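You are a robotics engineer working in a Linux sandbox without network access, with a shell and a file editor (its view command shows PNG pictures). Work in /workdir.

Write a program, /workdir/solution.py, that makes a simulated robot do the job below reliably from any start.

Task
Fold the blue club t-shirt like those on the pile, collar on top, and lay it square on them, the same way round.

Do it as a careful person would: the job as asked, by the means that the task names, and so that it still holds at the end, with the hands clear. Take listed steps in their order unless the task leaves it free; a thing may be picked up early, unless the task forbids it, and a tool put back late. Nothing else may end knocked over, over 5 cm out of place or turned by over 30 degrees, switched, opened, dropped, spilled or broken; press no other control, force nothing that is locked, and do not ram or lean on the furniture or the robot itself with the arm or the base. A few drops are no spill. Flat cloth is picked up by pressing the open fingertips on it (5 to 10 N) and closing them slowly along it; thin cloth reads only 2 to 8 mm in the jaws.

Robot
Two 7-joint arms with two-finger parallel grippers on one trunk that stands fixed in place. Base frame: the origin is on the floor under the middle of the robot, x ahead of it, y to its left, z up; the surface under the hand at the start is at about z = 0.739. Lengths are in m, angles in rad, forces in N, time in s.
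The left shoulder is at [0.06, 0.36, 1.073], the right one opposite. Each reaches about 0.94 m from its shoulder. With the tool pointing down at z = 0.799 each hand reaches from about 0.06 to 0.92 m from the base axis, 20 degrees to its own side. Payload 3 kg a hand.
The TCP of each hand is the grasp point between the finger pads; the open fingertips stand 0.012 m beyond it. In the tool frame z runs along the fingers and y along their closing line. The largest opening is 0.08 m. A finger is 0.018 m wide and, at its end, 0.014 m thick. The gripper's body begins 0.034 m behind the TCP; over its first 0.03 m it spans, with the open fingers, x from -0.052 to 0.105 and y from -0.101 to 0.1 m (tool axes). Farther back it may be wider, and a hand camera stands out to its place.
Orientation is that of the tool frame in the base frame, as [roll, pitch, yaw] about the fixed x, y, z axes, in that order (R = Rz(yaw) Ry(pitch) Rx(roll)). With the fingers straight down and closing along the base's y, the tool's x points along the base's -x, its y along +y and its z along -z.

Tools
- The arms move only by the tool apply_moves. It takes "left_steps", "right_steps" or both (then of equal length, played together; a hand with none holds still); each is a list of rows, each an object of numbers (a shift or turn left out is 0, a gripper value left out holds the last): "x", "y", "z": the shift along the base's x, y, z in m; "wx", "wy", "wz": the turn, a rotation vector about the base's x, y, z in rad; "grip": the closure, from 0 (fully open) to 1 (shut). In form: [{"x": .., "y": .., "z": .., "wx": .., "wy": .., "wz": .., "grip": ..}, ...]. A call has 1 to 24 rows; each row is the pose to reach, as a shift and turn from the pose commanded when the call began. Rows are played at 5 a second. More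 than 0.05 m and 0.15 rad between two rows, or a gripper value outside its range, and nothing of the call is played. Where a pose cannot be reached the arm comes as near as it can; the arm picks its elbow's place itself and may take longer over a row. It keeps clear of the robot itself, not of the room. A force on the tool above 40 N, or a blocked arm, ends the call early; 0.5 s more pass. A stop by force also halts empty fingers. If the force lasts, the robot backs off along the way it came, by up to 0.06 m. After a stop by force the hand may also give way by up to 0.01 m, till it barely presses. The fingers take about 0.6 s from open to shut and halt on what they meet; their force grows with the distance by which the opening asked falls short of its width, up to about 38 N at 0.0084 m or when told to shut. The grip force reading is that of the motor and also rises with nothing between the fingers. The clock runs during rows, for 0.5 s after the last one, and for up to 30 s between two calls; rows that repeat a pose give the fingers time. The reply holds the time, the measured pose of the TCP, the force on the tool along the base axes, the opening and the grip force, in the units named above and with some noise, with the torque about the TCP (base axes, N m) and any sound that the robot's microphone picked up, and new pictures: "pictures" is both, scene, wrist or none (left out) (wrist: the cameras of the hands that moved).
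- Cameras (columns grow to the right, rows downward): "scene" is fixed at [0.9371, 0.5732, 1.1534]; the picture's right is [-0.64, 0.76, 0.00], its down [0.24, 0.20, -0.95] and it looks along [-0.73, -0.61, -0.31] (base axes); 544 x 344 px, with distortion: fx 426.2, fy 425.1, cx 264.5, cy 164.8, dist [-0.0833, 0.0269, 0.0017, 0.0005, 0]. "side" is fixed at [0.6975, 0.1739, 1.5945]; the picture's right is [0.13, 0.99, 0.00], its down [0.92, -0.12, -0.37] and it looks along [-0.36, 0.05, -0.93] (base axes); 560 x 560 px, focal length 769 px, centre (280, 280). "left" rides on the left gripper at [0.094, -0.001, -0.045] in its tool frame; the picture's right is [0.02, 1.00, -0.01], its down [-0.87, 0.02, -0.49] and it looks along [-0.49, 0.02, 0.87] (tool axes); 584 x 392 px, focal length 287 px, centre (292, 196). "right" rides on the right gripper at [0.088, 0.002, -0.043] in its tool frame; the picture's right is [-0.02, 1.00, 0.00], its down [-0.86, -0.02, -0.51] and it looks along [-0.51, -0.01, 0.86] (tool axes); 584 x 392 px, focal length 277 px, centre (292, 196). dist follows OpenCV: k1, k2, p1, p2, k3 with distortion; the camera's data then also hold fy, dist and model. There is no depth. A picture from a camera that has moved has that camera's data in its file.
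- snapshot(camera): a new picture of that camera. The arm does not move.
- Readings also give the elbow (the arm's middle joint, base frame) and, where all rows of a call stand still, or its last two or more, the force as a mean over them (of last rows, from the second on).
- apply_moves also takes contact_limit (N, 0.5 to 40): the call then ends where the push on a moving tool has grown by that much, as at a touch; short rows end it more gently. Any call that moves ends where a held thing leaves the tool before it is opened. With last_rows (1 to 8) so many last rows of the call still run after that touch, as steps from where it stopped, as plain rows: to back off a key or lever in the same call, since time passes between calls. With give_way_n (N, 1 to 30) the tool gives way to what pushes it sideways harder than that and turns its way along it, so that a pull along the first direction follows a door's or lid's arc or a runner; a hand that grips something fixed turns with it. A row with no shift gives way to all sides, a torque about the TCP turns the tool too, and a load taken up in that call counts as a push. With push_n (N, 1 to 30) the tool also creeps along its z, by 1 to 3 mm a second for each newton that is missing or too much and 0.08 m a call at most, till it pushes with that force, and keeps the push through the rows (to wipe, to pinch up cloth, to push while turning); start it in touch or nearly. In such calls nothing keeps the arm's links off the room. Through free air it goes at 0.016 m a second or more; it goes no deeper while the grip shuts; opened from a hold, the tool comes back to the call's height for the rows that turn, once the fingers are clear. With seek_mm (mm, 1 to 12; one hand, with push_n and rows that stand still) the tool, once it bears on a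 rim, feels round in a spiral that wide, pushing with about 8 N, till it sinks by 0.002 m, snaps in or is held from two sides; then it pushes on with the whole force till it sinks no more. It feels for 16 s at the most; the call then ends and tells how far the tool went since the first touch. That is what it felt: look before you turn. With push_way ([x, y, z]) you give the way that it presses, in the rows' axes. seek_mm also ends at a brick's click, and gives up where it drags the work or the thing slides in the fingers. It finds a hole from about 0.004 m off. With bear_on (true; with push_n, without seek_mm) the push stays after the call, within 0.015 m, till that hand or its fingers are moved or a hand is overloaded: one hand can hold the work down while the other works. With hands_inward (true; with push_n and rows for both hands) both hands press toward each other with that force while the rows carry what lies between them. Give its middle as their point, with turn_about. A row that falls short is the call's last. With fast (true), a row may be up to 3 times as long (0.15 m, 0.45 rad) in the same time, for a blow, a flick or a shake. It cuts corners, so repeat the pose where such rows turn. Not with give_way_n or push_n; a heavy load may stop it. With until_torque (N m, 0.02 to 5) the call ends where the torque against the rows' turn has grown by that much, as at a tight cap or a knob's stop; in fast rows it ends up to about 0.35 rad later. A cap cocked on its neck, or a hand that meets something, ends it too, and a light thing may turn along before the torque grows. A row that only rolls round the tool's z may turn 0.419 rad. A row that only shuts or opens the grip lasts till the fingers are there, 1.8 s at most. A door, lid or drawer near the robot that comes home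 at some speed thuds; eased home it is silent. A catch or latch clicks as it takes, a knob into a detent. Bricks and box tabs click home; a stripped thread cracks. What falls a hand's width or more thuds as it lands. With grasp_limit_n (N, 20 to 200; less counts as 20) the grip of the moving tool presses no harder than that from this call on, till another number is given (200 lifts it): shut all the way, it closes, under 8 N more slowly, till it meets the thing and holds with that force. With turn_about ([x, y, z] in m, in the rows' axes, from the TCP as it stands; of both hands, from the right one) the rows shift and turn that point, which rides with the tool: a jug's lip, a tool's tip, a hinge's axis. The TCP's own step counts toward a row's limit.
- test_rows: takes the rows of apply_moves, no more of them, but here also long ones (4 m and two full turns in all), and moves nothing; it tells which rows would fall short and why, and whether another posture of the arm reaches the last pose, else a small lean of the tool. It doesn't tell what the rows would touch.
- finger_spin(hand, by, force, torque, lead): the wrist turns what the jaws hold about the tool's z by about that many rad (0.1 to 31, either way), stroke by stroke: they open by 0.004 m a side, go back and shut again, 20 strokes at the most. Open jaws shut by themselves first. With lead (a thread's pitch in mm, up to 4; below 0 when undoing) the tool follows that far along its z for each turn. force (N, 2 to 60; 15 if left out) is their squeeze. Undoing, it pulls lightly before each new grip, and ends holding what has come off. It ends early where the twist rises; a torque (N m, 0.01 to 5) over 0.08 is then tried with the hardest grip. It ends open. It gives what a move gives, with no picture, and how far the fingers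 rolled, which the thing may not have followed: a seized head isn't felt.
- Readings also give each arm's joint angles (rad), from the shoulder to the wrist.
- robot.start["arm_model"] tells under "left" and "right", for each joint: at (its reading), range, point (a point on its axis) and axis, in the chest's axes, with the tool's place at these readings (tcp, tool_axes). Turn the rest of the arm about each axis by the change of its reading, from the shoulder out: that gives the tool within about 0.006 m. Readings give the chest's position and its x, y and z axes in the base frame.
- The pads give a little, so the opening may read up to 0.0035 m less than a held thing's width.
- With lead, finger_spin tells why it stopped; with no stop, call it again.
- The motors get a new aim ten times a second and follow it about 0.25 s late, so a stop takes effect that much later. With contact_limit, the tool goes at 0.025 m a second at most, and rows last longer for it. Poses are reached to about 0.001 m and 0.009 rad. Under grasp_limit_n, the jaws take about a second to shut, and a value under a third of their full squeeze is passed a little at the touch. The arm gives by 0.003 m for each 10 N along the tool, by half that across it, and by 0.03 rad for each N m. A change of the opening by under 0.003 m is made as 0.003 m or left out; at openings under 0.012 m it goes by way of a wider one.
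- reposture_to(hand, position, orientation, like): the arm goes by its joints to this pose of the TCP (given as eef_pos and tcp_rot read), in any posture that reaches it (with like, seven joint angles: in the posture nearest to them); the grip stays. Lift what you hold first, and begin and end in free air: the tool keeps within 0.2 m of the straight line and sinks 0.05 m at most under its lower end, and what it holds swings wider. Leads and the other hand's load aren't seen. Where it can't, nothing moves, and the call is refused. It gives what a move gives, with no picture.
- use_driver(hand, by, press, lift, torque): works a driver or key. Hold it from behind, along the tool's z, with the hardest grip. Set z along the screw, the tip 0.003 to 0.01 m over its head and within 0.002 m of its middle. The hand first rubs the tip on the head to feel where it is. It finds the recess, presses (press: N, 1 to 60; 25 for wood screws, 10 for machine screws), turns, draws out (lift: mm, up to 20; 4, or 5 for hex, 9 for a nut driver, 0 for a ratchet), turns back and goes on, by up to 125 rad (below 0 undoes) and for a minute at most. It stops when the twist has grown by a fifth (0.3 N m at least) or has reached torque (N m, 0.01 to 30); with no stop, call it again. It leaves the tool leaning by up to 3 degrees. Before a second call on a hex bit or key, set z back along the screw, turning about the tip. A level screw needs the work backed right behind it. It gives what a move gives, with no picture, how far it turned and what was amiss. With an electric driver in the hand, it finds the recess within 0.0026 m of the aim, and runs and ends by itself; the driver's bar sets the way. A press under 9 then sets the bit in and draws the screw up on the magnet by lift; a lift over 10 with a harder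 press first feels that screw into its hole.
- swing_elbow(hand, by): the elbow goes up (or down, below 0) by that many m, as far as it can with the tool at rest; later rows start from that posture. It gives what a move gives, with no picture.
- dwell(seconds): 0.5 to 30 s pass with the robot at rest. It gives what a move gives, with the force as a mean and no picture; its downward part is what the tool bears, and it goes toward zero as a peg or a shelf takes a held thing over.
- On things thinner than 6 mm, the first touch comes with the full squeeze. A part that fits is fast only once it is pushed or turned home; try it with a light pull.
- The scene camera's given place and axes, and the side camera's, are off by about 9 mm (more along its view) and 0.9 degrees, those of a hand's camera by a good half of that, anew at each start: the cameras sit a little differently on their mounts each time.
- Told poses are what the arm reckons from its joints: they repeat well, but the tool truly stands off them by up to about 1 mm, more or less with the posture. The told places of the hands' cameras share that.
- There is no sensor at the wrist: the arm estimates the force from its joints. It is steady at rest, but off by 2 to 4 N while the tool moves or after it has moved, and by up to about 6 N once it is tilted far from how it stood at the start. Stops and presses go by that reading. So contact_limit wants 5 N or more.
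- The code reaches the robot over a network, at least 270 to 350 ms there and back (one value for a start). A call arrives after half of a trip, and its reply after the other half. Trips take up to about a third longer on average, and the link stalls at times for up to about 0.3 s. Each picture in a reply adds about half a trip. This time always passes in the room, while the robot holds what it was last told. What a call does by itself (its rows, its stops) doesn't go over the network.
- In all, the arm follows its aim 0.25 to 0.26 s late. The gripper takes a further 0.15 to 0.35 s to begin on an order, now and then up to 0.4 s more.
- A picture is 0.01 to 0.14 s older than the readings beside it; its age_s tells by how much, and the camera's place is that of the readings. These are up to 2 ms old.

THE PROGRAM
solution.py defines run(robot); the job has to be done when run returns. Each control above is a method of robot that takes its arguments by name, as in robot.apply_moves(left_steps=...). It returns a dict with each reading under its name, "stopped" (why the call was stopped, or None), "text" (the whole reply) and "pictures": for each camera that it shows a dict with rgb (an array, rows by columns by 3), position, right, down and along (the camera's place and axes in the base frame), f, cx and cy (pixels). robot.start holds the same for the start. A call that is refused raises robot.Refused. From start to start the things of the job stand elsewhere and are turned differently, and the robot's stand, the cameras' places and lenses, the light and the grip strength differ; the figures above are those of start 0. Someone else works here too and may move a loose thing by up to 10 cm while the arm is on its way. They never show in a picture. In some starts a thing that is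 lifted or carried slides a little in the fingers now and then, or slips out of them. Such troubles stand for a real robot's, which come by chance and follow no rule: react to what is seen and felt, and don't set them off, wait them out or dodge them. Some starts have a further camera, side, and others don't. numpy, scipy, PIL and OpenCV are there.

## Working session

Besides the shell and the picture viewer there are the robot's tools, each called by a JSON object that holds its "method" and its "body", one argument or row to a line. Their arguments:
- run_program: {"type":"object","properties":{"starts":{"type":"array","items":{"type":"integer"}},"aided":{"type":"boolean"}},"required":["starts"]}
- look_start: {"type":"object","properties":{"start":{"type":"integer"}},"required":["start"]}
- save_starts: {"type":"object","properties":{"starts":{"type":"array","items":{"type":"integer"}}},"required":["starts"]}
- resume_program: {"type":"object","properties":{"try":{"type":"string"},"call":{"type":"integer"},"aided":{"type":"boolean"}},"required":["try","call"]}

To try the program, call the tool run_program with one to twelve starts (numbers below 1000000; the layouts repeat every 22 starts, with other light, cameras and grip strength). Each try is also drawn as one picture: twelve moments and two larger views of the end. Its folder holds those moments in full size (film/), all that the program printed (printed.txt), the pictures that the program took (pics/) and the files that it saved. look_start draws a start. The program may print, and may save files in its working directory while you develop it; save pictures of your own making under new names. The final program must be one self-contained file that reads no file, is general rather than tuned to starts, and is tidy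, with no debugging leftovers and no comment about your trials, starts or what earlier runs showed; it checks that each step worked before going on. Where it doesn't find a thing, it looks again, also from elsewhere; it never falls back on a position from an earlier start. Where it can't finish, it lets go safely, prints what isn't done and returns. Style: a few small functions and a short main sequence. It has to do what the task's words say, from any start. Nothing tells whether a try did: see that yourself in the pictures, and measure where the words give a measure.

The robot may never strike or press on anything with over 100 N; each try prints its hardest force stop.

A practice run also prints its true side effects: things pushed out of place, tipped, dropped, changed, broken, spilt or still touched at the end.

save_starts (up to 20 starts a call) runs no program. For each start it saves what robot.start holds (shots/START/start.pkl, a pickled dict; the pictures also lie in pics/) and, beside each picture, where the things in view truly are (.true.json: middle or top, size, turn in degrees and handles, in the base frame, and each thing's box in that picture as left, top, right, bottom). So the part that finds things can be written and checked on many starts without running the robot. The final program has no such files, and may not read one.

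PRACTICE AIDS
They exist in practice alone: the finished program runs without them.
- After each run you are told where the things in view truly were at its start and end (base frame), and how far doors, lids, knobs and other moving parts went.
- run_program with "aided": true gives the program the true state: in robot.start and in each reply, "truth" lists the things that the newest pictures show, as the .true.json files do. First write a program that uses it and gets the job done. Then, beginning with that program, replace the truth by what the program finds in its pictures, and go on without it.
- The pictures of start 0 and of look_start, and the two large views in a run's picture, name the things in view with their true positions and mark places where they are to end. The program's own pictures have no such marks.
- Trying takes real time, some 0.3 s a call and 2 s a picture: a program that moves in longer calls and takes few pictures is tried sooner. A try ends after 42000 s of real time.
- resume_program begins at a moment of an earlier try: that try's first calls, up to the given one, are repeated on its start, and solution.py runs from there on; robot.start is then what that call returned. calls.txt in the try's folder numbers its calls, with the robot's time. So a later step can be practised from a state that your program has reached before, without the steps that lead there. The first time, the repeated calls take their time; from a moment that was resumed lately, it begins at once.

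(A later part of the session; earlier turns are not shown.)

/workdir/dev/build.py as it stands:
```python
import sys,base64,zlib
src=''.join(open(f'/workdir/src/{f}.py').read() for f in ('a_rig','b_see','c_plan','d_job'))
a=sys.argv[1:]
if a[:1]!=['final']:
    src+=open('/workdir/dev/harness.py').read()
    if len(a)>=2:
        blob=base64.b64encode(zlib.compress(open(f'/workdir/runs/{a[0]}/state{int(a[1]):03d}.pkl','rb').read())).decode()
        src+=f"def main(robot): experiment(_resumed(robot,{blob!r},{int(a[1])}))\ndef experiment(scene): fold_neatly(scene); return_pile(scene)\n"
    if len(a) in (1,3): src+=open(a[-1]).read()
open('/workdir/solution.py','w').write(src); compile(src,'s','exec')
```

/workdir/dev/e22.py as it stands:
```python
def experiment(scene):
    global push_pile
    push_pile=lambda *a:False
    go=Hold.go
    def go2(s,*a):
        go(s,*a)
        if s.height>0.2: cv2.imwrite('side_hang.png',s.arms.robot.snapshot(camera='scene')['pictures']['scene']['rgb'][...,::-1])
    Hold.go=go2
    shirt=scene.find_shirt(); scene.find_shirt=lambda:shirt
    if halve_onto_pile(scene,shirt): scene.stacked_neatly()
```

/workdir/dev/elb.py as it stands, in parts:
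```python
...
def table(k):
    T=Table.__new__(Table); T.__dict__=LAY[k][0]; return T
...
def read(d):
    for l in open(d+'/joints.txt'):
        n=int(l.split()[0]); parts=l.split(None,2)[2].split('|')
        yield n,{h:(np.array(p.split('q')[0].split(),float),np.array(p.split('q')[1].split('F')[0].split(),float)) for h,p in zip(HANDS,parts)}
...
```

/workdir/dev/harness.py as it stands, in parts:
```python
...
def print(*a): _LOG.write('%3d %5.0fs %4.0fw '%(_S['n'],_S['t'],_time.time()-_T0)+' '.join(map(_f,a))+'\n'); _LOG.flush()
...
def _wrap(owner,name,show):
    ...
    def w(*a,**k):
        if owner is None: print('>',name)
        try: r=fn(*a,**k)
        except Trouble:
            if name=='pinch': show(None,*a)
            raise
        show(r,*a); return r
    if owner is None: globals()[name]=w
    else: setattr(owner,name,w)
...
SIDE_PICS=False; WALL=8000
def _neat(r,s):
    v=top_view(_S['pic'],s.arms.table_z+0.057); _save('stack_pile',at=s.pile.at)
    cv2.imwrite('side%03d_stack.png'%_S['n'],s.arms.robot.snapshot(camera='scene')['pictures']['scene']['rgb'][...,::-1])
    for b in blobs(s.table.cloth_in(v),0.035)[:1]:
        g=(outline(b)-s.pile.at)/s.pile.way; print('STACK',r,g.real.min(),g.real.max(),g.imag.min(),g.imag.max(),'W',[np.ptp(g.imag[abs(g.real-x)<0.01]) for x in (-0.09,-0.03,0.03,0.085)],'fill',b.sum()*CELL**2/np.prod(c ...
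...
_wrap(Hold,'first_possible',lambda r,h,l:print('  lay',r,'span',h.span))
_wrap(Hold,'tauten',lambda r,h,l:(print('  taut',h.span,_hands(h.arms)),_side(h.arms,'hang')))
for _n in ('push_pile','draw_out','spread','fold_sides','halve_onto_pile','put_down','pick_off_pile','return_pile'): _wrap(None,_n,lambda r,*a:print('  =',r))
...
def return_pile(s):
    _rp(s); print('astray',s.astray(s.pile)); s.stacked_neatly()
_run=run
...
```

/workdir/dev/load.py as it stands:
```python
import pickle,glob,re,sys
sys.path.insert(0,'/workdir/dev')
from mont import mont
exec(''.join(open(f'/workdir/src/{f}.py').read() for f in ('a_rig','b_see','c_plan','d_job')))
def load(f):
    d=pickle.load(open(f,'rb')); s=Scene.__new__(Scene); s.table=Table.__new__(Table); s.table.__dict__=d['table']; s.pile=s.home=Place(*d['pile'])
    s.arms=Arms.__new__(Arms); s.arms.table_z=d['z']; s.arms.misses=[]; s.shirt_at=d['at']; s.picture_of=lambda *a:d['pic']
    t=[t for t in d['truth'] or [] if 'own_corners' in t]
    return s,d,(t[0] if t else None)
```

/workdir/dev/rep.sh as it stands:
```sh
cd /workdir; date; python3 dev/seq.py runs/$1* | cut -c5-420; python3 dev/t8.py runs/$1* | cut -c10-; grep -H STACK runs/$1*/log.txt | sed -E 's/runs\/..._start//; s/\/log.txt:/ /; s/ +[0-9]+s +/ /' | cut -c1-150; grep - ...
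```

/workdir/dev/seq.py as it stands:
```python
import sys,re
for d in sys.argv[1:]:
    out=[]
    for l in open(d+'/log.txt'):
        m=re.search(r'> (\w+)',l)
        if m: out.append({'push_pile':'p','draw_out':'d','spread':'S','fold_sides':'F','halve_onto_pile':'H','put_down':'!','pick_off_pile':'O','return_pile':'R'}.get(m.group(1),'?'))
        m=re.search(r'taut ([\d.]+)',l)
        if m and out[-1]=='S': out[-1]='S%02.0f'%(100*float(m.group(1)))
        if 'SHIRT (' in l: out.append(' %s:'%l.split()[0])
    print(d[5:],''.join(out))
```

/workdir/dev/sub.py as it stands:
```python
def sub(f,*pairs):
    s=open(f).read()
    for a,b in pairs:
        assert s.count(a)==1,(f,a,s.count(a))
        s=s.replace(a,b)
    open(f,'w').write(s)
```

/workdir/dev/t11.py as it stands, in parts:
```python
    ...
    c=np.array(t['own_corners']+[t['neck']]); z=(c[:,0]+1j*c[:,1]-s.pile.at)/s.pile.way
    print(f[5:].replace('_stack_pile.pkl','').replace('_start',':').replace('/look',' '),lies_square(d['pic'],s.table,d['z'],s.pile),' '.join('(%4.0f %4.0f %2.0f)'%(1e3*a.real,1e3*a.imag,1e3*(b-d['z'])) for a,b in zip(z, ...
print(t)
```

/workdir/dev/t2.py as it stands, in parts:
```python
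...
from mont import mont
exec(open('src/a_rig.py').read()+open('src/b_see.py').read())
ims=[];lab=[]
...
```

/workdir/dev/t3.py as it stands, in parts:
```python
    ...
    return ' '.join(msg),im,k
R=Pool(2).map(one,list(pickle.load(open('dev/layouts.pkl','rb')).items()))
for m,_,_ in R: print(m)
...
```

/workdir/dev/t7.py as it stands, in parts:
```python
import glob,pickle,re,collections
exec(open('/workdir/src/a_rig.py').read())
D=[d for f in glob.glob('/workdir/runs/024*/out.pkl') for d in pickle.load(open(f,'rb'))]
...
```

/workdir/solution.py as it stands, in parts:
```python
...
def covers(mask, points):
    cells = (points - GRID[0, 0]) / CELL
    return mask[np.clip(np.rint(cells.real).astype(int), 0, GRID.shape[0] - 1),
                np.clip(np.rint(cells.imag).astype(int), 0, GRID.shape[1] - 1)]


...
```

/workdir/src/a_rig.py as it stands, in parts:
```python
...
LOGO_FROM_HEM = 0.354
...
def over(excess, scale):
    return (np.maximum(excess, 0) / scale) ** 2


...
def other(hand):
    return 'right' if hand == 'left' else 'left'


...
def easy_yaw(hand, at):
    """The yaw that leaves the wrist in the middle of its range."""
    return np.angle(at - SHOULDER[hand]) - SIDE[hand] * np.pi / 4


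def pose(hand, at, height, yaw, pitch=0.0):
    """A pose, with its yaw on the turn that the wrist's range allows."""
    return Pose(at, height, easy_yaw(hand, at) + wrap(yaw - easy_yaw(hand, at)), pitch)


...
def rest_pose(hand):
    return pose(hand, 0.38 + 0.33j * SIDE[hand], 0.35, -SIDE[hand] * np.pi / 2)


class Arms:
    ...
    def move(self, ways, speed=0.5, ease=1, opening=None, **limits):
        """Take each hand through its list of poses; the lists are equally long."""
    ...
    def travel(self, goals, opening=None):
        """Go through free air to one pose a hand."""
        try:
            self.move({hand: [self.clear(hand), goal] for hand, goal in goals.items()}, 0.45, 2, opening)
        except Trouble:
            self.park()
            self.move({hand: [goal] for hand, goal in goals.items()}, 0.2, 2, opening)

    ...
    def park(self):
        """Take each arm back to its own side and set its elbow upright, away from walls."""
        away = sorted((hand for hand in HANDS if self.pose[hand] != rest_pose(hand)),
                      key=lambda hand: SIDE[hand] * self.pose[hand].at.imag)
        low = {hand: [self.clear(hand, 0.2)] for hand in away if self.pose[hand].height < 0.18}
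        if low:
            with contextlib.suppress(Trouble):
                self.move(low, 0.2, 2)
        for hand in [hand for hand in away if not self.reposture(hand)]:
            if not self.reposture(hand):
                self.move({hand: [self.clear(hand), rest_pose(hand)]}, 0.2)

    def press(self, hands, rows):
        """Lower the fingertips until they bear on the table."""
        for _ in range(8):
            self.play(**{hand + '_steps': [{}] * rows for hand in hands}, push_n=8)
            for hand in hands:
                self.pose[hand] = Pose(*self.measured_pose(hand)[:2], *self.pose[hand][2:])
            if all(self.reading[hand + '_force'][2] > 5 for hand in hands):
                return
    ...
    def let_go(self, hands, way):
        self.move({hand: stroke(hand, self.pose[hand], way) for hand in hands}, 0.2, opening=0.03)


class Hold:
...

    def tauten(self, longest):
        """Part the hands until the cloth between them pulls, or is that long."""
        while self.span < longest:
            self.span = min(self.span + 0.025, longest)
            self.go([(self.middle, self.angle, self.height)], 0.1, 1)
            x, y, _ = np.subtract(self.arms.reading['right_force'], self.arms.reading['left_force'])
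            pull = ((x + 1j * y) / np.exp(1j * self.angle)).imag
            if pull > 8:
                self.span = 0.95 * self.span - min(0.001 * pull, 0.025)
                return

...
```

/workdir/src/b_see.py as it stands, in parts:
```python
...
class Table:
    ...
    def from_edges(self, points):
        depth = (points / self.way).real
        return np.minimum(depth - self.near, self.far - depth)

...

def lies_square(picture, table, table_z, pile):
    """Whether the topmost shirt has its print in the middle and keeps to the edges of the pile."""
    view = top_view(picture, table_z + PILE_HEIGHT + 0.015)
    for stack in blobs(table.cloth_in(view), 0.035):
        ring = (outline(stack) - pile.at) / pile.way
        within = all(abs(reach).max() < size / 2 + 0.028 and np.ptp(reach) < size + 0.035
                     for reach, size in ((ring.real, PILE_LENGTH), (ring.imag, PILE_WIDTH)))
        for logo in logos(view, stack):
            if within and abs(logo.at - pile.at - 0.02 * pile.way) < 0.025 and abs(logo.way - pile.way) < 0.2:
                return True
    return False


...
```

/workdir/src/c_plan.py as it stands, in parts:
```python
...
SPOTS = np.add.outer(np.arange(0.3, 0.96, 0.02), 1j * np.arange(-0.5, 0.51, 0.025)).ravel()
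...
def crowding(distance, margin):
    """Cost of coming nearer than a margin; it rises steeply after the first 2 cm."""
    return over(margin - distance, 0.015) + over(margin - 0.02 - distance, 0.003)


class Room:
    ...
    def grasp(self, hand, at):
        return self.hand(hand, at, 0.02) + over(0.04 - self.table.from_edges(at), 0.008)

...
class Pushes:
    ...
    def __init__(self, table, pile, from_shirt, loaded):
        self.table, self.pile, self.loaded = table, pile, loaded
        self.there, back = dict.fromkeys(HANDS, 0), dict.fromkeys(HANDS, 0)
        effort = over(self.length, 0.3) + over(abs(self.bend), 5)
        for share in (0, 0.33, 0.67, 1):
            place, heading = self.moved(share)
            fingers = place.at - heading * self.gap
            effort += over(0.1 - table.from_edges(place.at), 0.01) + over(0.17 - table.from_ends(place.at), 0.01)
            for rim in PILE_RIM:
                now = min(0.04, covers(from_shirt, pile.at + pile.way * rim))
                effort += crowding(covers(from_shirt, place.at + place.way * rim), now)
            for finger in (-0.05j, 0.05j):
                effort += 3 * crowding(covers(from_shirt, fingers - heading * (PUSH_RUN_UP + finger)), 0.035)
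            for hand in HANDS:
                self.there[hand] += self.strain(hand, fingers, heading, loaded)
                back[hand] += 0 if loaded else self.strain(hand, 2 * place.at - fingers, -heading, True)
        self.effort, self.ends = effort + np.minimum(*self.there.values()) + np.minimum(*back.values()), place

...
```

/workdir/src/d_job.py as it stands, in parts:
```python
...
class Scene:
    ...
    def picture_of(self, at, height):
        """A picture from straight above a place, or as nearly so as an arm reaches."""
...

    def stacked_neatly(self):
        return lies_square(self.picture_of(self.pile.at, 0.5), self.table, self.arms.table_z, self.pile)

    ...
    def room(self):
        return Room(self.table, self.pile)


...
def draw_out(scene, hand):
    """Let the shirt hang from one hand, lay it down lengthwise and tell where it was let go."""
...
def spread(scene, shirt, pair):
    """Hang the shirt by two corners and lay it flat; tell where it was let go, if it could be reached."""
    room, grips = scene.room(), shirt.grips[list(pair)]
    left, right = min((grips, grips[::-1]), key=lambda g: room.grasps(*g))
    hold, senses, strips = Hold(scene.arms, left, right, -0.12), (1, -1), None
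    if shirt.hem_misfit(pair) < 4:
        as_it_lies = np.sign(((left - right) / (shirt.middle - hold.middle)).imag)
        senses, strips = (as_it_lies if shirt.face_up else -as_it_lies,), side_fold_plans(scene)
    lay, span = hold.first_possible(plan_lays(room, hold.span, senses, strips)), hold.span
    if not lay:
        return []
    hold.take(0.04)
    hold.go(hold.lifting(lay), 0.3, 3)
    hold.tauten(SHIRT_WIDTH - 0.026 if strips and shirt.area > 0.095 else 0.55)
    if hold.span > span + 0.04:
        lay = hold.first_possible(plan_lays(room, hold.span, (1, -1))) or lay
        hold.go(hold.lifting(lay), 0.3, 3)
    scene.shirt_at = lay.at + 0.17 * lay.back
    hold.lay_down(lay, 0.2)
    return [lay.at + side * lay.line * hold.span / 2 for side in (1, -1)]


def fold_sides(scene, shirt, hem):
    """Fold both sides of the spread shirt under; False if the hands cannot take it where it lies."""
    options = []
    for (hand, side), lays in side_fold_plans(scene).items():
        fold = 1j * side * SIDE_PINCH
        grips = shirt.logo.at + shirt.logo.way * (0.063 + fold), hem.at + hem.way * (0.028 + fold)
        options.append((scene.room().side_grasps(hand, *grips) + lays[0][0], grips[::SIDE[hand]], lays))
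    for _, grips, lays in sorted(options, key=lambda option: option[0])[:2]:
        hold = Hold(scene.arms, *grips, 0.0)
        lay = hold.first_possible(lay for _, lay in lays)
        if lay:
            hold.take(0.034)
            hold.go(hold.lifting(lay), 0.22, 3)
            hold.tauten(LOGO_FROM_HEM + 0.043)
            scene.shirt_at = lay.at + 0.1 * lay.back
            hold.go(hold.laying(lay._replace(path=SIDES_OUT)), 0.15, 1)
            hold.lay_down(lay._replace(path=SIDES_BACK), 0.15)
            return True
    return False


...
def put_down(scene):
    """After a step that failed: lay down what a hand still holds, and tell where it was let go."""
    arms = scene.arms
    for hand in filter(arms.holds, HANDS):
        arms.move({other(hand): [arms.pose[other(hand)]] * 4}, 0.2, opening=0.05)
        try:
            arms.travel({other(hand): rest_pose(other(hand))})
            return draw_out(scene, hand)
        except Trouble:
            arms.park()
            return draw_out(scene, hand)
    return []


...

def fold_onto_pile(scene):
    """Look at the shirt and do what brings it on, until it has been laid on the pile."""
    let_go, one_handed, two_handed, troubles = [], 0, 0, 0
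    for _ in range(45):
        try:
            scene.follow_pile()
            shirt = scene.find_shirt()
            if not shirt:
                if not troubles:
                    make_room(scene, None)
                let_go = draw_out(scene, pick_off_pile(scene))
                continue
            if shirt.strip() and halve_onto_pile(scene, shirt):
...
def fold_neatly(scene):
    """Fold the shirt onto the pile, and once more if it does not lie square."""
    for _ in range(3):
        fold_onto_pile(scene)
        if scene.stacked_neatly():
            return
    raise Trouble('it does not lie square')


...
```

```bash
cd /workdir && python3 - <<'E'
exec(open('dev/sub.py').read())
sub('src/a_rig.py',
("""    def tauten(self, longest):
        \"\"\"Part the hands until the cloth between them pulls, or is that long.\"\"\"""","""    def tauten(self, longest, give):
        \"\"\"Part the hands until the cloth between them is that long; if it pulls first, give by that share.\"\"\""""),
("self.span = 0.95 * self.span - min","self.span = (1 - give) * self.span - min"))
sub('src/b_see.py',
("def lies_square(picture, table, table_z, pile):","def lies_square(picture, table, table_z, pile, slack):"),
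("size / 2 + 0.028 and np.ptp(reach) < size + 0.035","size / 2 + slack and np.ptp(reach) < size + slack + 0.009"))
sub('src/d_job.py',
("""    def stacked_neatly(self):
        return lies_square(self.picture_of(self.pile.at, 0.5), self.table, self.arms.table_z, self.pile)""",
"""    def stacked_neatly(self, slack):
        return lies_square(self.picture_of(self.pile.at, 0.5), self.table, self.arms.table_z, self.pile, slack)"""),
("shirt.area > 0.095 else 0.55)","shirt.area > 0.095 else 0.55, 0.05)"),
("hold.tauten(LOGO_FROM_HEM + 0.043)","hold.tauten(LOGO_FROM_HEM + 0.056, 0.015)"),
("""        arms.move({other(hand): [arms.pose[other(hand)]] * 4}, 0.2, opening=0.05)
        try:
            arms.travel({other(hand): rest_pose(other(hand))})
            return draw_out(scene, hand)
        except Trouble:
            arms.park()
            return draw_out(scene, hand)
    return []
""","""        with contextlib.suppress(Trouble):
            arms.move({other(hand): [arms.pose[other(hand)]] * 4}, 0.2, opening=0.05)
            arms.travel({other(hand): rest_pose(other(hand))})
            return draw_out(scene, hand)
        with contextlib.suppress(Trouble):
            arms.park()
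            return draw_out(scene, hand)
        at = SPOTS[(scene.room().grasp(hand, SPOTS) + over(0.2 - scene.table.from_edges(SPOTS), 0.05)).argmin()]
        with contextlib.suppress(Trouble):
            arms.move({hand: [pose(hand, at, height, easy_yaw(hand, at)) for height in (0.5, 0.08)]}, 0.15)
        arms.let_go([hand], 0)
    return []
"""),
("def fold_onto_pile(scene):","def fold_onto_pile(scene, steps):"),
("    for _ in range(45):\n","    for _ in steps:\n"),
("""    \"\"\"Fold the shirt onto the pile, and once more if it does not lie square.\"\"\"
    for _ in range(3):
        fold_onto_pile(scene)
        if scene.stacked_neatly():
""","""    \"\"\"Fold the shirt onto the pile, and again if it does not lie square.\"\"\"
    steps = iter(range(110))
    for slack in (0.024, 0.025, 0.027, 0.029, 0.031):
        fold_onto_pile(scene, steps)
        if scene.stacked_neatly(slack):
"""))
sub('dev/harness.py',("def _neat(r,s):","def _neat(r,s,*a):"),("s.stacked_neatly()","s.stacked_neatly(0.028)"))
E
sed -i 's/stacked_neatly()/stacked_neatly(0.024)/' dev/e21.py dev/e22.py; sed -i "s/d\['z'\],s.pile),/d['z'],s.pile,0.024),/" dev/t11.py; python3 dev/build.py
python3 - <<'E'
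import pickle,numpy as np
D=pickle.load(open('/workdir/dev/layouts.pkl','rb'))
A=np.array([(k,np.degrees(np.angle(t['way'])),t['near'],(t['left']+t['right'])/2,(p[0]/t['way']).real-t['near'],(p[0]/t['way']).imag-(t['left']+t['right'])/2,np.degrees(np.angle(p[1]/t['way']*np.sign(p[1].real)))) for k,(t,p,z) in D.items()])
np.set_printoptions(precision=2,suppress=True,linewidth=150)
R=A[A[:,5]<0]; print(np.percentile(R[:,1:],[0,10,50,90,100],axis=0)); print(A[A[:,5]>0])
E
```

```text
[[-14.9    0.22  -0.2    0.18  -0.4  -28.73]
 [-13.26   0.27  -0.14   0.19  -0.38 -24.58]
 [ -1.43   0.33  -0.05   0.27  -0.32   4.64]
 [ 11.57   0.48   0.1    0.34  -0.25  23.82]
 [ 14.61   0.51   0.12   0.35  -0.23  31.88]]
[[  5.     0.     0.34   0.08   0.52   0.27   2.46]
 [ 21.    14.32   0.33  -0.16   0.46   0.38   6.87]
 [ 24.     8.02   0.26  -0.     0.47   0.31 -21.75]
 [ 29.    -1.15   0.14   0.18   0.59   0.2   15.9 ]
 [ 43.    14.32   0.33  -0.16   0.46   0.37   6.73]]
```

```bash
cd /workdir && python3 - <<'E'
import pickle,numpy as np
r=np.random.default_rng(1); D={}
while len(D)<160:
    w=np.exp(1j*np.radians(r.uniform(-15,15))); left=r.random()<.3; near=r.uniform(.14,.4) if left else r.uniform(.2,.53); c=r.uniform(-.2,.18)
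    at=w*(near+(r.uniform(.36,.58) if left else r.uniform(.17,.36))+1j*(c+(1 if left else -1)*r.uniform(.21,.4)))
    if not .33<abs(at-.06-.36j*(1 if left else -1))<.8 or not .17<abs(at.imag)<.52: continue
    D[100+len(D)]=(dict(way=w,near=near,far=near+.7,right=c-.66,left=c+.66),(at,w*np.exp(1j*np.radians(r.uniform(-30,32)))*(-1 if left else 1)),.742)
pickle.dump(D,open('/workdir/dev/synth.pkl','wb'))
E
sed -i "s|open('dev/layouts.pkl','rb')).items()))|open(sys.argv[1] if sys.argv[1:] else 'dev/layouts.pkl','rb')).items() if not sys.argv[2:] or str(kv[0]) in sys.argv[2:]))|; s|R=Pool(2).map(one,list(pickle|R=Pool(2).map(one,list(kv for kv in pickle|" dev/t3.py
cat > dev/bad.sh <<'E'
awk '{bad=0; for(i=1;i<=NF;i++){ if($i=="lay"&&$(i+1)>16)bad=1; if($i=="str"&&$(i+1)>45)bad=1; if($i=="pin"&&$(i+1)>25)bad=1; if($i=="back"&&($(i+1)>5||$(i+2)>12))bad=1; if($i=="gap"&&$(i+1)<0)bad=1}; if(bad)print}' /tmp/t3.txt
E
(timeout 3000 python3 dev/t3.py dev/synth.pkl > /tmp/t3.txt 2>&1 &)
```

```text
(no output)
```

{"method": "run_program", "body": {
  "starts": [50,55,34,23,26,42,44,45,46,47,48,49],
  "aided": true
}}

```text
start 50: the program ran to its end; ended at 210 s after 84 calls; force stops 0; side effects: club pile was pushed out of place; club tee is still touched; picture: runs/046_start50/film.png
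truly, at the start (base frame, m): blue club t-shirt middle [0.717, -0.054, 0.767], its own corners (two of the hem, then the upper outer ends) [[0.651, -0.007, 0.739], [0.696, -0.077, 0.742], [0.675, -0.129, 0.739], [0.697, 0.049, 0.739]], the middle of its top edge [0.801, -0.112, 0.747], 18% lying open; folded club t-shirt middle [0.68, -0.378, 0.769], turned -79.0 degrees; folded club t-shirt middle [0.692, -0.383, 0.748], turned -82.0 degrees
truly, at the end (base frame, m): blue club t-shirt middle [0.561, 0.013, 1.113], its own corners (two of the hem, then the upper outer ends) [[0.56, -0.302, 1.214], [0.548, -0.055, 1.023], [0.559, 0.275, 1.223], [0.55, -0.09, 0.912]], the middle of its top edge [0.577, 0.166, 1.004], 16% lying open

start 55: the program ran to its end; ended at 219 s after 86 calls; force stops 0; side effects: club pile was pushed out of place; club tee is still touched; picture: runs/046_start55/film.png
truly, at the start (base frame, m): blue club t-shirt middle [0.797, -0.056, 0.775], its own corners (two of the hem, then the upper outer ends) [[0.733, -0.006, 0.747], [0.775, -0.078, 0.75], [0.752, -0.13, 0.746], [0.781, 0.048, 0.746]], the middle of its top edge [0.878, -0.118, 0.754], 18% lying open; folded club t-shirt middle [0.616, -0.332, 0.776], turned -80.0 degrees; folded club t-shirt middle [0.629, -0.336, 0.755], turned -82.0 degrees
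truly, at the end (base frame, m): blue club t-shirt middle [0.549, 0.004, 1.18], its own corners (two of the hem, then the upper outer ends) [[0.543, 0.263, 1.207], [0.555, 0.04, 1.009], [0.546, -0.274, 1.2], [0.567, 0.186, 1.205]], the middle of its top edge [0.571, -0.09, 1.143], 20% lying open

start 34: the program ran to its end; ended at 182 s after 71 calls; force stops 0; side effects: club tee is still touched; picture: runs/046_start34/film.png
truly, at the start (base frame, m): blue club t-shirt middle [0.795, 0.069, 0.77], its own corners (two of the hem, then the upper outer ends) [[0.735, 0.122, 0.742], [0.772, 0.048, 0.745], [0.746, -0.002, 0.741], [0.786, 0.174, 0.741]], the middle of its top edge [0.873, 0.003, 0.749], 18% lying open; folded club t-shirt middle [0.834, -0.391, 0.771], turned -67.0 degrees; folded club t-shirt middle [0.847, -0.394, 0.75], turned -70.0 degrees
truly, at the end (base frame, m): blue club t-shirt middle [0.542, 0.103, 1.154], its own corners (two of the hem, then the upper outer ends) [[0.541, -0.229, 1.218], [0.572, 0.05, 1.05], [0.563, 0.34, 1.21], [0.548, 0.011, 0.943]], the middle of its top edge [0.552, 0.258, 1.078], 14% lying open

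start 23: the program ran to its end; ended at 214 s after 86 calls; force stops 0; side effects: club tee is still touched; picture: runs/046_start23/film.png
truly, at the start (base frame, m): blue club t-shirt middle [0.729, 0.006, 0.778], its own corners (two of the hem, then the upper outer ends) [[0.67, 0.061, 0.75], [0.705, -0.014, 0.753], [0.677, -0.063, 0.75], [0.722, 0.111, 0.75]], the middle of its top edge [0.804, -0.062, 0.758], 18% lying open; folded club t-shirt middle [0.645, -0.421, 0.78], turned -86.0 degrees; folded club t-shirt middle [0.658, -0.422, 0.759], turned -88.0 degrees
truly, at the end (base frame, m): blue club t-shirt middle [0.481, 0.018, 1.141], its own corners (two of the hem, then the upper outer ends) [[0.451, -0.042, 1.046], [0.481, -0.287, 1.214], [0.478, -0.067, 0.915], [0.487, 0.253, 1.239]], the middle of its top edge [0.481, 0.181, 1.049], 19% lying open

start 26: the program ran to its end; ended at 186 s after 73 calls; force stops 0; side effects: club tee is still touched; picture: runs/046_start26/film.png
truly, at the start (base frame, m): blue club t-shirt middle [0.557, 0.055, 0.762], its own corners (two of the hem, then the upper outer ends) [[0.478, 0.07, 0.734], [0.548, 0.026, 0.737], [0.551, -0.031, 0.733], [0.495, 0.14, 0.733]], the middle of its top edge [0.657, 0.038, 0.741], 18% lying open; folded club t-shirt middle [0.412, -0.363, 0.763], turned -88.0 degrees; folded club t-shirt middle [0.426, -0.364, 0.743], turned -91.0 degrees
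truly, at the end (base frame, m): blue club t-shirt middle [0.413, 0.002, 1.091], its own corners (two of the hem, then the upper outer ends) [[0.384, -0.043, 0.992], [0.413, -0.288, 1.197], [0.425, -0.119, 0.875], [0.416, 0.296, 1.205]], the middle of its top edge [0.427, 0.145, 0.965], 16% lying open

start 42: the program ran to its end; ended at 177 s after 72 calls; force stops 0; side effects: club tee is still touched; picture: runs/046_start42/film.png
truly, at the start (base frame, m): blue club t-shirt middle [0.642, -0.082, 0.762], its own corners (two of the hem, then the upper outer ends) [[0.586, -0.024, 0.734], [0.618, -0.101, 0.737], [0.588, -0.149, 0.733], [0.64, 0.023, 0.733]], the middle of its top edge [0.715, -0.153, 0.741], 18% lying open; folded club t-shirt middle [0.424, -0.463, 0.763], turned -112.0 degrees
truly, at the end (base frame, m): blue club t-shirt middle [0.434, 0.027, 1.137], its own corners (two of the hem, then the upper outer ends) [[0.435, -0.278, 1.192], [0.453, -0.001, 1.04], [0.436, 0.275, 1.24], [0.424, -0.09, 0.932]], the middle of its top edge [0.424, 0.171, 1.034], 16% lying open

start 44: the program ran to its end; ended at 259 s after 101 calls; force stops 0; side effects: club pile was pushed out of place; club tee is still touched; picture: runs/046_start44/film.png
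truly, at the start (base frame, m): blue club t-shirt middle [0.612, -0.123, 0.771], its own corners (two of the hem, then the upper outer ends) [[0.537, -0.151, 0.743], [0.62, -0.153, 0.746], [0.652, -0.199, 0.743], [0.515, -0.082, 0.743]], the middle of its top edge [0.707, -0.085, 0.751], 18% lying open; folded club t-shirt middle [0.739, -0.409, 0.773], turned -92.0 degrees; folded club t-shirt middle [0.75, -0.421, 0.752], turned -94.0 degrees
truly, at the end (base frame, m): blue club t-shirt middle [0.406, -0.001, 1.112], its own corners (two of the hem, then the upper outer ends) [[0.401, -0.164, 0.874], [0.41, 0.164, 0.874], [0.407, 0.293, 1.234], [0.408, -0.291, 1.213]], the middle of its top edge [0.425, 0.004, 1.154], 11% lying open

start 45: the program ran to its end; ended at 271 s after 102 calls; force stops 0; side effects: club tee is still touched; picture: runs/046_start45/film.png
truly, at the start (base frame, m): blue club t-shirt middle [0.65, -0.131, 0.77], its own corners (two of the hem, then the upper outer ends) [[0.591, -0.076, 0.741], [0.626, -0.151, 0.744], [0.599, -0.201, 0.741], [0.643, -0.026, 0.741]], the middle of its top edge [0.725, -0.199, 0.749], 18% lying open; folded club t-shirt middle [0.566, -0.558, 0.771], turned -86.0 degrees; folded club t-shirt middle [0.58, -0.559, 0.75], turned -88.0 degrees
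truly, at the end (base frame, m): blue club t-shirt middle [0.429, -0.051, 1.125], its own corners (two of the hem, then the upper outer ends) [[0.454, -0.1, 1.047], [0.405, -0.308, 1.225], [0.405, -0.168, 0.911], [0.452, 0.248, 1.22]], the middle of its top edge [0.44, 0.088, 1.004], 15% lying open

start 46: the program ran to its end; ended at 313 s after 118 calls; force stops 0; side effects: club tee is still touched; picture: runs/046_start46/film.png
truly, at the start (base frame, m): blue club t-shirt middle [0.585, -0.031, 0.763], its own corners (two of the hem, then the upper outer ends) [[0.505, -0.024, 0.735], [0.579, -0.061, 0.738], [0.587, -0.117, 0.734], [0.516, 0.048, 0.734]], the middle of its top edge [0.687, -0.039, 0.742], 17% lying open; folded club t-shirt middle [0.633, -0.423, 0.764], turned -102.0 degrees; folded club t-shirt middle [0.641, -0.431, 0.744], turned -105.0 degrees
truly, at the end (base frame, m): blue club t-shirt middle [0.4, 0.037, 1.215], its own corners (two of the hem, then the upper outer ends) [[0.405, -0.135, 1.086], [0.409, -0.214, 1.184], [0.423, 0.151, 1.227], [0.411, 0.222, 1.239]], the middle of its top edge [0.419, 0.193, 1.239], 20% lying open

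start 47: the program ran to its end; ended at 178 s after 70 calls; force stops 0; side effects: club tee is still touched; picture: runs/046_start47/film.png
truly, at the start (base frame, m): blue club t-shirt middle [0.656, -0.022, 0.765], its own corners (two of the hem, then the upper outer ends) [[0.59, 0.024, 0.737], [0.635, -0.045, 0.74], [0.614, -0.098, 0.736], [0.635, 0.08, 0.736]], the middle of its top edge [0.74, -0.08, 0.744], 18% lying open; folded club t-shirt middle [0.563, -0.418, 0.766], turned -85.0 degrees; folded club t-shirt middle [0.577, -0.421, 0.745], turned -88.0 degrees
truly, at the end (base frame, m): blue club t-shirt middle [0.419, 0.015, 1.122], its own corners (two of the hem, then the upper outer ends) [[0.419, 0.267, 1.229], [0.438, 0.062, 1.031], [0.422, -0.297, 1.215], [0.414, 0.15, 0.911]], the middle of its top edge [0.415, -0.121, 0.994], 13% lying open

start 48: the program ran to its end; ended at 264 s after 103 calls; force stops 0; side effects: club tee is still touched; picture: runs/046_start48/film.png
truly, at the start (base frame, m): blue club t-shirt middle [0.557, 0.055, 0.766], its own corners (two of the hem, then the upper outer ends) [[0.478, 0.07, 0.738], [0.548, 0.026, 0.741], [0.551, -0.031, 0.738], [0.495, 0.14, 0.738]], the middle of its top edge [0.657, 0.038, 0.746], 18% lying open; folded club t-shirt middle [0.412, -0.363, 0.768], turned -88.0 degrees; folded club t-shirt middle [0.426, -0.364, 0.747], turned -91.0 degrees
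truly, at the end (base frame, m): blue club t-shirt middle [0.395, -0.029, 1.147], its own corners (two of the hem, then the upper outer ends) [[0.368, -0.047, 1.038], [0.388, -0.276, 1.252], [0.402, -0.163, 0.945], [0.398, 0.29, 1.224]], the middle of its top edge [0.392, 0.094, 1.025], 14% lying open

start 49: the program ran to its end; ended at 214 s after 85 calls; force stops 0; side effects: club pile was pushed out of place; club tee is still touched; picture: runs/046_start49/film.png
truly, at the start (base frame, m): blue club t-shirt middle [0.471, -0.027, 0.769], its own corners (two of the hem, then the upper outer ends) [[0.399, 0.009, 0.74], [0.455, -0.053, 0.744], [0.443, -0.108, 0.74], [0.435, 0.072, 0.74]], the middle of its top edge [0.563, -0.07, 0.748], 18% lying open; folded club t-shirt middle [0.446, -0.348, 0.77], turned -86.0 degrees; folded club t-shirt middle [0.459, -0.352, 0.749], turned -88.0 degrees
truly, at the end (base frame, m): blue club t-shirt middle [0.433, 0.009, 1.086], its own corners (two of the hem, then the upper outer ends) [[0.432, -0.296, 1.185], [0.413, -0.051, 1.004], [0.433, 0.292, 1.206], [0.435, -0.107, 0.859]], the middle of its top edge [0.457, 0.158, 0.971], 15% lying open
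```

```bash
cd /workdir; sed -i 's/python3 dev\/t8.py runs\/$1\* | cut -c10-;/python3 dev\/t13.py runs\/$1* | cut -c5-52;/' dev/rep.sh; sh dev/rep.sh 046; sh dev/bad.sh | wc -l; python3 dev/looks.py 6 260 0.17 runs/046*/look*stack*
```

```text
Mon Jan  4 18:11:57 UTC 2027
start23  27:d 43:d 59:d 75:S?
start26  28:d 45:d 61:S?
start34  28:d 44:d 60:S?
start42  27:d 43:d 59:S?
start44  27:p 41:d 57:d 73:d 89:S?
start45  27:d 43:Sd 59:d 75:d 91:SS?
start46  27:d 43:d 59:d 75:d 91:d 107:S?
start47  27:d 43:d 59:S?
start48  27:d 43:d 59:d 75:d 91:SS?
start49  27:p 42:d 58:d 74:S?
start50  27:p 41:d 57:d 73:S?
start55  28:p 42:d 58:d 74:S?
23 TypeError: <lambda>() takes 3 positional arguments but 4 were given
26 TypeError: <lambda>() takes 3 positional arguments but 4 were given
34 TypeError: <lambda>() takes 3 positional arguments but 4 were given
42 TypeError: <lambda>() takes 3 positional arguments but 4 were given
44 TypeError: <lambda>() takes 3 positional arguments but 4 were given
45 TypeError: <lambda>() takes 3 positional arguments but 4 were given
46 TypeError: <lambda>() takes 3 positional arguments but 4 were given
47 TypeError: <lambda>() takes 3 positional arguments but 4 were given
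48 TypeError: <lambda>() takes 3 positional arguments but 4 were given
49 TypeError: <lambda>() takes 3 positional arguments but 4 were given
50 TypeError: <lambda>() takes 3 positional arguments but 4 were given
55 TypeError: <lambda>() takes 3 positional arguments but 4 were given
10Traceback (most recent call last):
  File "/workdir/dev/looks.py", line 8, in <module>
    d=pickle.load(open(f,'rb')); s=np.linspace(half,-half,px); GRID=d['at']+np.add.outer(s,1j*s)
                  ~~~~^^^^^^^^
FileNotFoundError: [Errno 2] No such file or directory: 'runs/046*/look*stack*'
```

View /workdir/v/m.png

```text
read_image /workdir/v/m.png failed: ret.returncode=1, ret.stderr=b'convert: the picture is 1600x10000 pixels; each side may be at most 4096\n'
```

```bash
cd /workdir && python3 - <<'E'
exec(open('dev/sub.py').read())
sub('dev/harness.py',("'tauten',lambda r,h,l:","'tauten',lambda r,h,*l:"),
("        show(r,*a); return r\n","        try: show(r,*a)\n        except RuntimeError: raise\n        except Exception: print('harness Error',_tb.format_exc()[-200:])\n        return r\n"))
E
sh dev/bad.sh; python3 dev/t3.py dev/synth.pkl $(sh dev/bad.sh | cut -d' ' -f1) > /dev/null
```

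```text
103 r0 near 0.51 | E0.31 pin 13.5 str 37.1 p4 lay  5.4 gap -0.003 0.18 back 2 1.5 R0.82 ov0.04 | E0.31 pin  3.0 str 36.6 p4 lay  9.9 gap -0.015 0.14 back 2 3.2 R0.82 ov0.04
153 r0 near 0.50 | E0.37 pin 22.4 str 31.9 p4 lay 25.5 gap -0.002 0.16 back 1 0.9 R0.82 ov0.03 | E0.31 pin  5.0 str 31.9 p3 lay 11.0 gap -0.017 0.13 back 1 0.3 R0.81 ov0.02
157 r1 near 0.50 | E0.37 pin  6.5 str 30.1 p4 lay 12.9 gap -0.018 0.12 back 1 2.5 R0.81 ov0.03 | E0.31 pin  5.0 str 30.1 p3 lay  9.4 gap -0.016 0.13 back 1 1.8 R0.82 ov0.01
198 r2 near 0.53 | E0.37 pin 20.6 str 46.2 p2 lay  6.7 gap 0.023 0.22 back 3 0.9 R0.85 ov0.04 | E0.31 pin  6.5 str 46.2 p1 lay 10.5 gap 0.024 0.22 back 2 1.8 R0.86 ov0.03
202 r0 near 0.51 | E0.31 pin 21.2 str 40.3 p4 lay 10.3 gap -0.015 0.16 back 1 1.7 R0.85 ov0.04 | E0.31 pin  1.6 str 37.2 p1 lay 14.7 gap 0.031 0.12 back 1 2.1 R0.82 ov0.06
237 r0 near 0.49 | E0.37 pin  6.4 str 64.3 p4 lay 18.1 gap -0.010 0.12 back 3 0.7 R0.76 ov0.06 | E0.31 pin  2.0 str 64.3 p4 lay 23.1 gap 0.021 0.14 back 2 1.1 R0.76 ov0.05
240 r0 near 0.22 | E0.47 pin  2.3 str 16.7 p4 lay  7.6 gap -0.007 0.17 back 2 3.0 R0.66 ov-0.11 | E0.47 pin  3.4 str 16.7 p3 lay  6.3 gap 0.030 0.15 back 2 1.4 R0.65 ov-0.11
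241 r0 near 0.52 | E0.31 pin 15.5 str 37.4 p4 lay 12.4 gap 0.021 0.18 back 2 7.0 R0.83 ov0.04 | E0.31 pin  3.3 str 36.9 p4 lay 11.2 gap -0.003 0.16 back 2 0.8 R0.82 ov0.06
243 r1 near 0.49 | E0.37 pin  8.5 str 29.5 p3 lay  7.7 gap 0.003 0.15 back 2 5.3 R0.81 ov0.03 | E0.31 pin  3.0 str 29.5 p3 lay  8.0 gap -0.004 0.15 back 2 2.7 R0.81 ov0.03
254 r0 near 0.49 | E0.37 pin  6.6 str 35.9 p3 lay  8.0 gap -0.003 0.20 back 3 4.8 R0.78 ov0.03 | E0.31 pin  5.0 str 35.9 p4 lay 30.7 gap 0.020 0.23 back 2 1.1 R0.78 ov0.03
```

View /workdir/v/m.png

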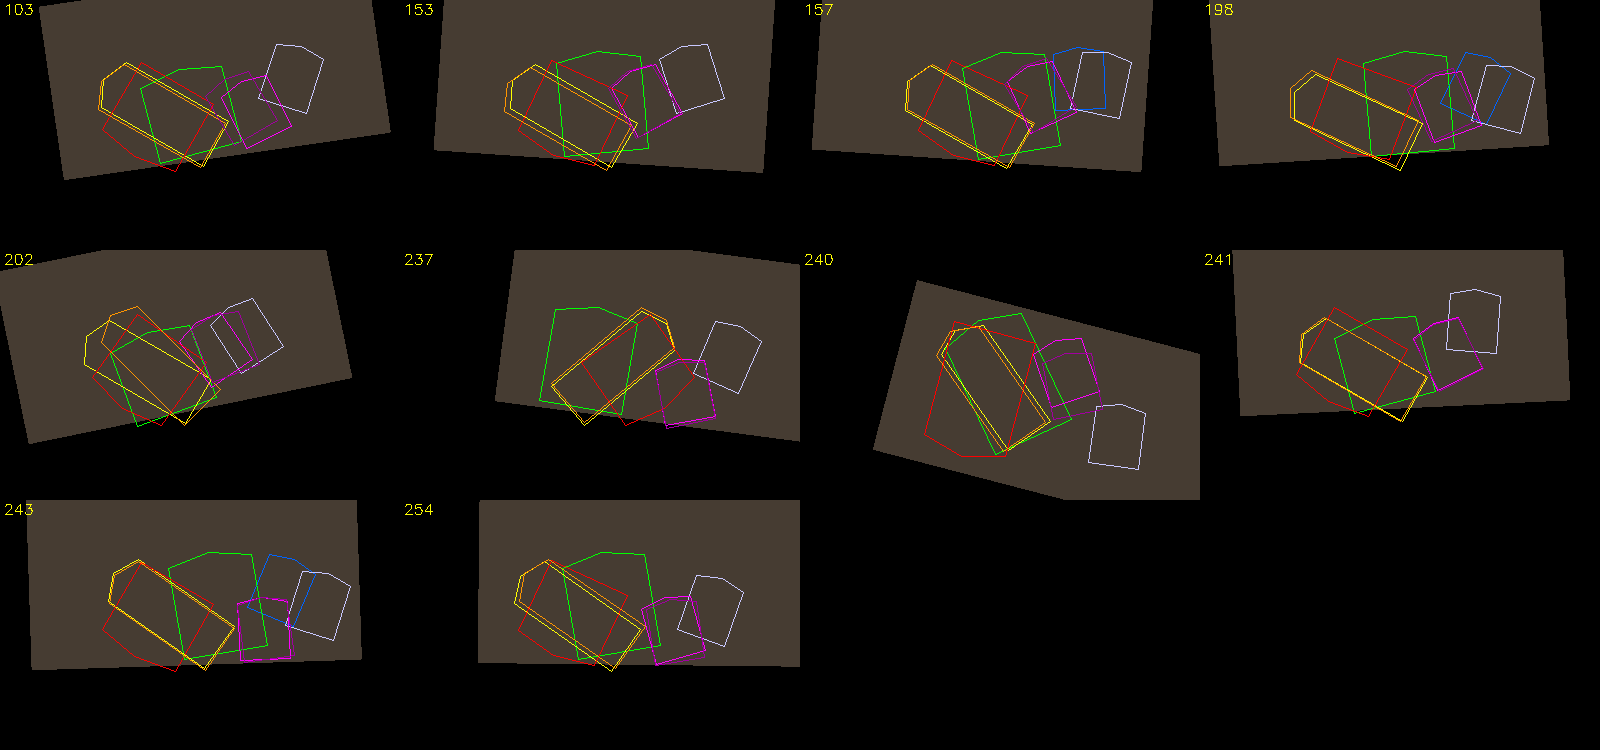

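```bash
cd /workdir && python3 - <<'E'
exec(open('dev/sub.py').read())
sub('src/c_plan.py',
("""                now = min(0.04, covers(from_shirt, pile.at + pile.way * rim))
                effort += crowding(covers(from_shirt, place.at + place.way * rim), now)
""","""                margin = 0.04 if share == 1 else min(0.04, covers(from_shirt, pile.at + pile.way * rim))
                effort += crowding(covers(from_shirt, place.at + place.way * rim), margin)
"""))
E
python3 dev/t3.py dev/synth.pkl 103 153 157 202 237 240 241 243 254 | sed -E 's/E0.[0-9]+ pin +[0-9.]+//g'; python3 dev/build.py; python3 -m pyflakes solution.py 2>&1 | head -5
```

```text
103 r0 near 0.51 |  str 37.1 p2 lay 11.5 gap 0.017 0.18 back 3 1.4 R0.83 ov0.03 |  str 36.6 p3 lay  8.5 gap 0.027 0.21 back 4 0.2 R0.84 ov0.03
153 r0 near 0.50 |  str 31.9 p1 lay 36.7 gap 0.018 0.16 back 1 1.5 R0.81 ov0.03 |  str 31.9 p1 lay 34.6 gap 0.018 0.15 back 1 1.2 R0.81 ov0.03
157 r1 near 0.50 |  str 30.1 p1 lay 49.8 gap 0.017 0.16 back 1 3.3 R0.80 ov0.03 |  str 30.1 p2 lay 41.0 gap 0.019 0.16 back 1 2.1 R0.83 ov0.02
202 r0 near 0.51 |  str 40.3 p1 lay 10.5 gap 0.019 0.17 back 1 2.1 R0.84 ov0.05 |  str 37.2 p1 lay  8.9 gap 0.028 0.13 back 1 2.3 R0.82 ov0.06
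237 r0 near 0.49 |  str 64.3 p2 lay 28.2 gap 0.043 0.13 back 3 0.8 R0.77 ov0.04 |  str 64.3 p4 lay 28.4 gap 0.030 0.16 back 2 4.5 R0.75 ov0.07
240 r0 near 0.22 |  str 16.7 p3 lay  8.8 gap 0.042 0.15 back 2 3.5 R0.66 ov-0.11 |  str 16.7 p3 lay  6.1 gap -0.008 0.15 back 2 0.8 R0.65 ov-0.10
241 r0 near 0.52 |  str 37.4 p3 lay 11.8 gap 0.013 0.20 back 2 1.0 R0.83 ov0.04 |  str 36.9 p3 lay  7.3 gap 0.022 0.19 back 2 1.6 R0.84 ov0.04
243 r1 near 0.49 |  str 29.5 p2 lay  4.9 gap 0.028 0.24 back 3 2.2 R0.81 ov0.02 |  str 29.5 p2 lay  5.9 gap 0.024 0.21 back 2 4.8 R0.79 ov0.05
254 r0 near 0.49 |  str 35.9 p4 lay 16.6 gap 0.022 0.25 back 2 1.8 R0.78 ov0.03 |  str 35.9 p2 lay  8.5 gap 0.025 0.22 back 2 0.8 R0.78 ov0.05
python3.13: No module named pyflakes
```

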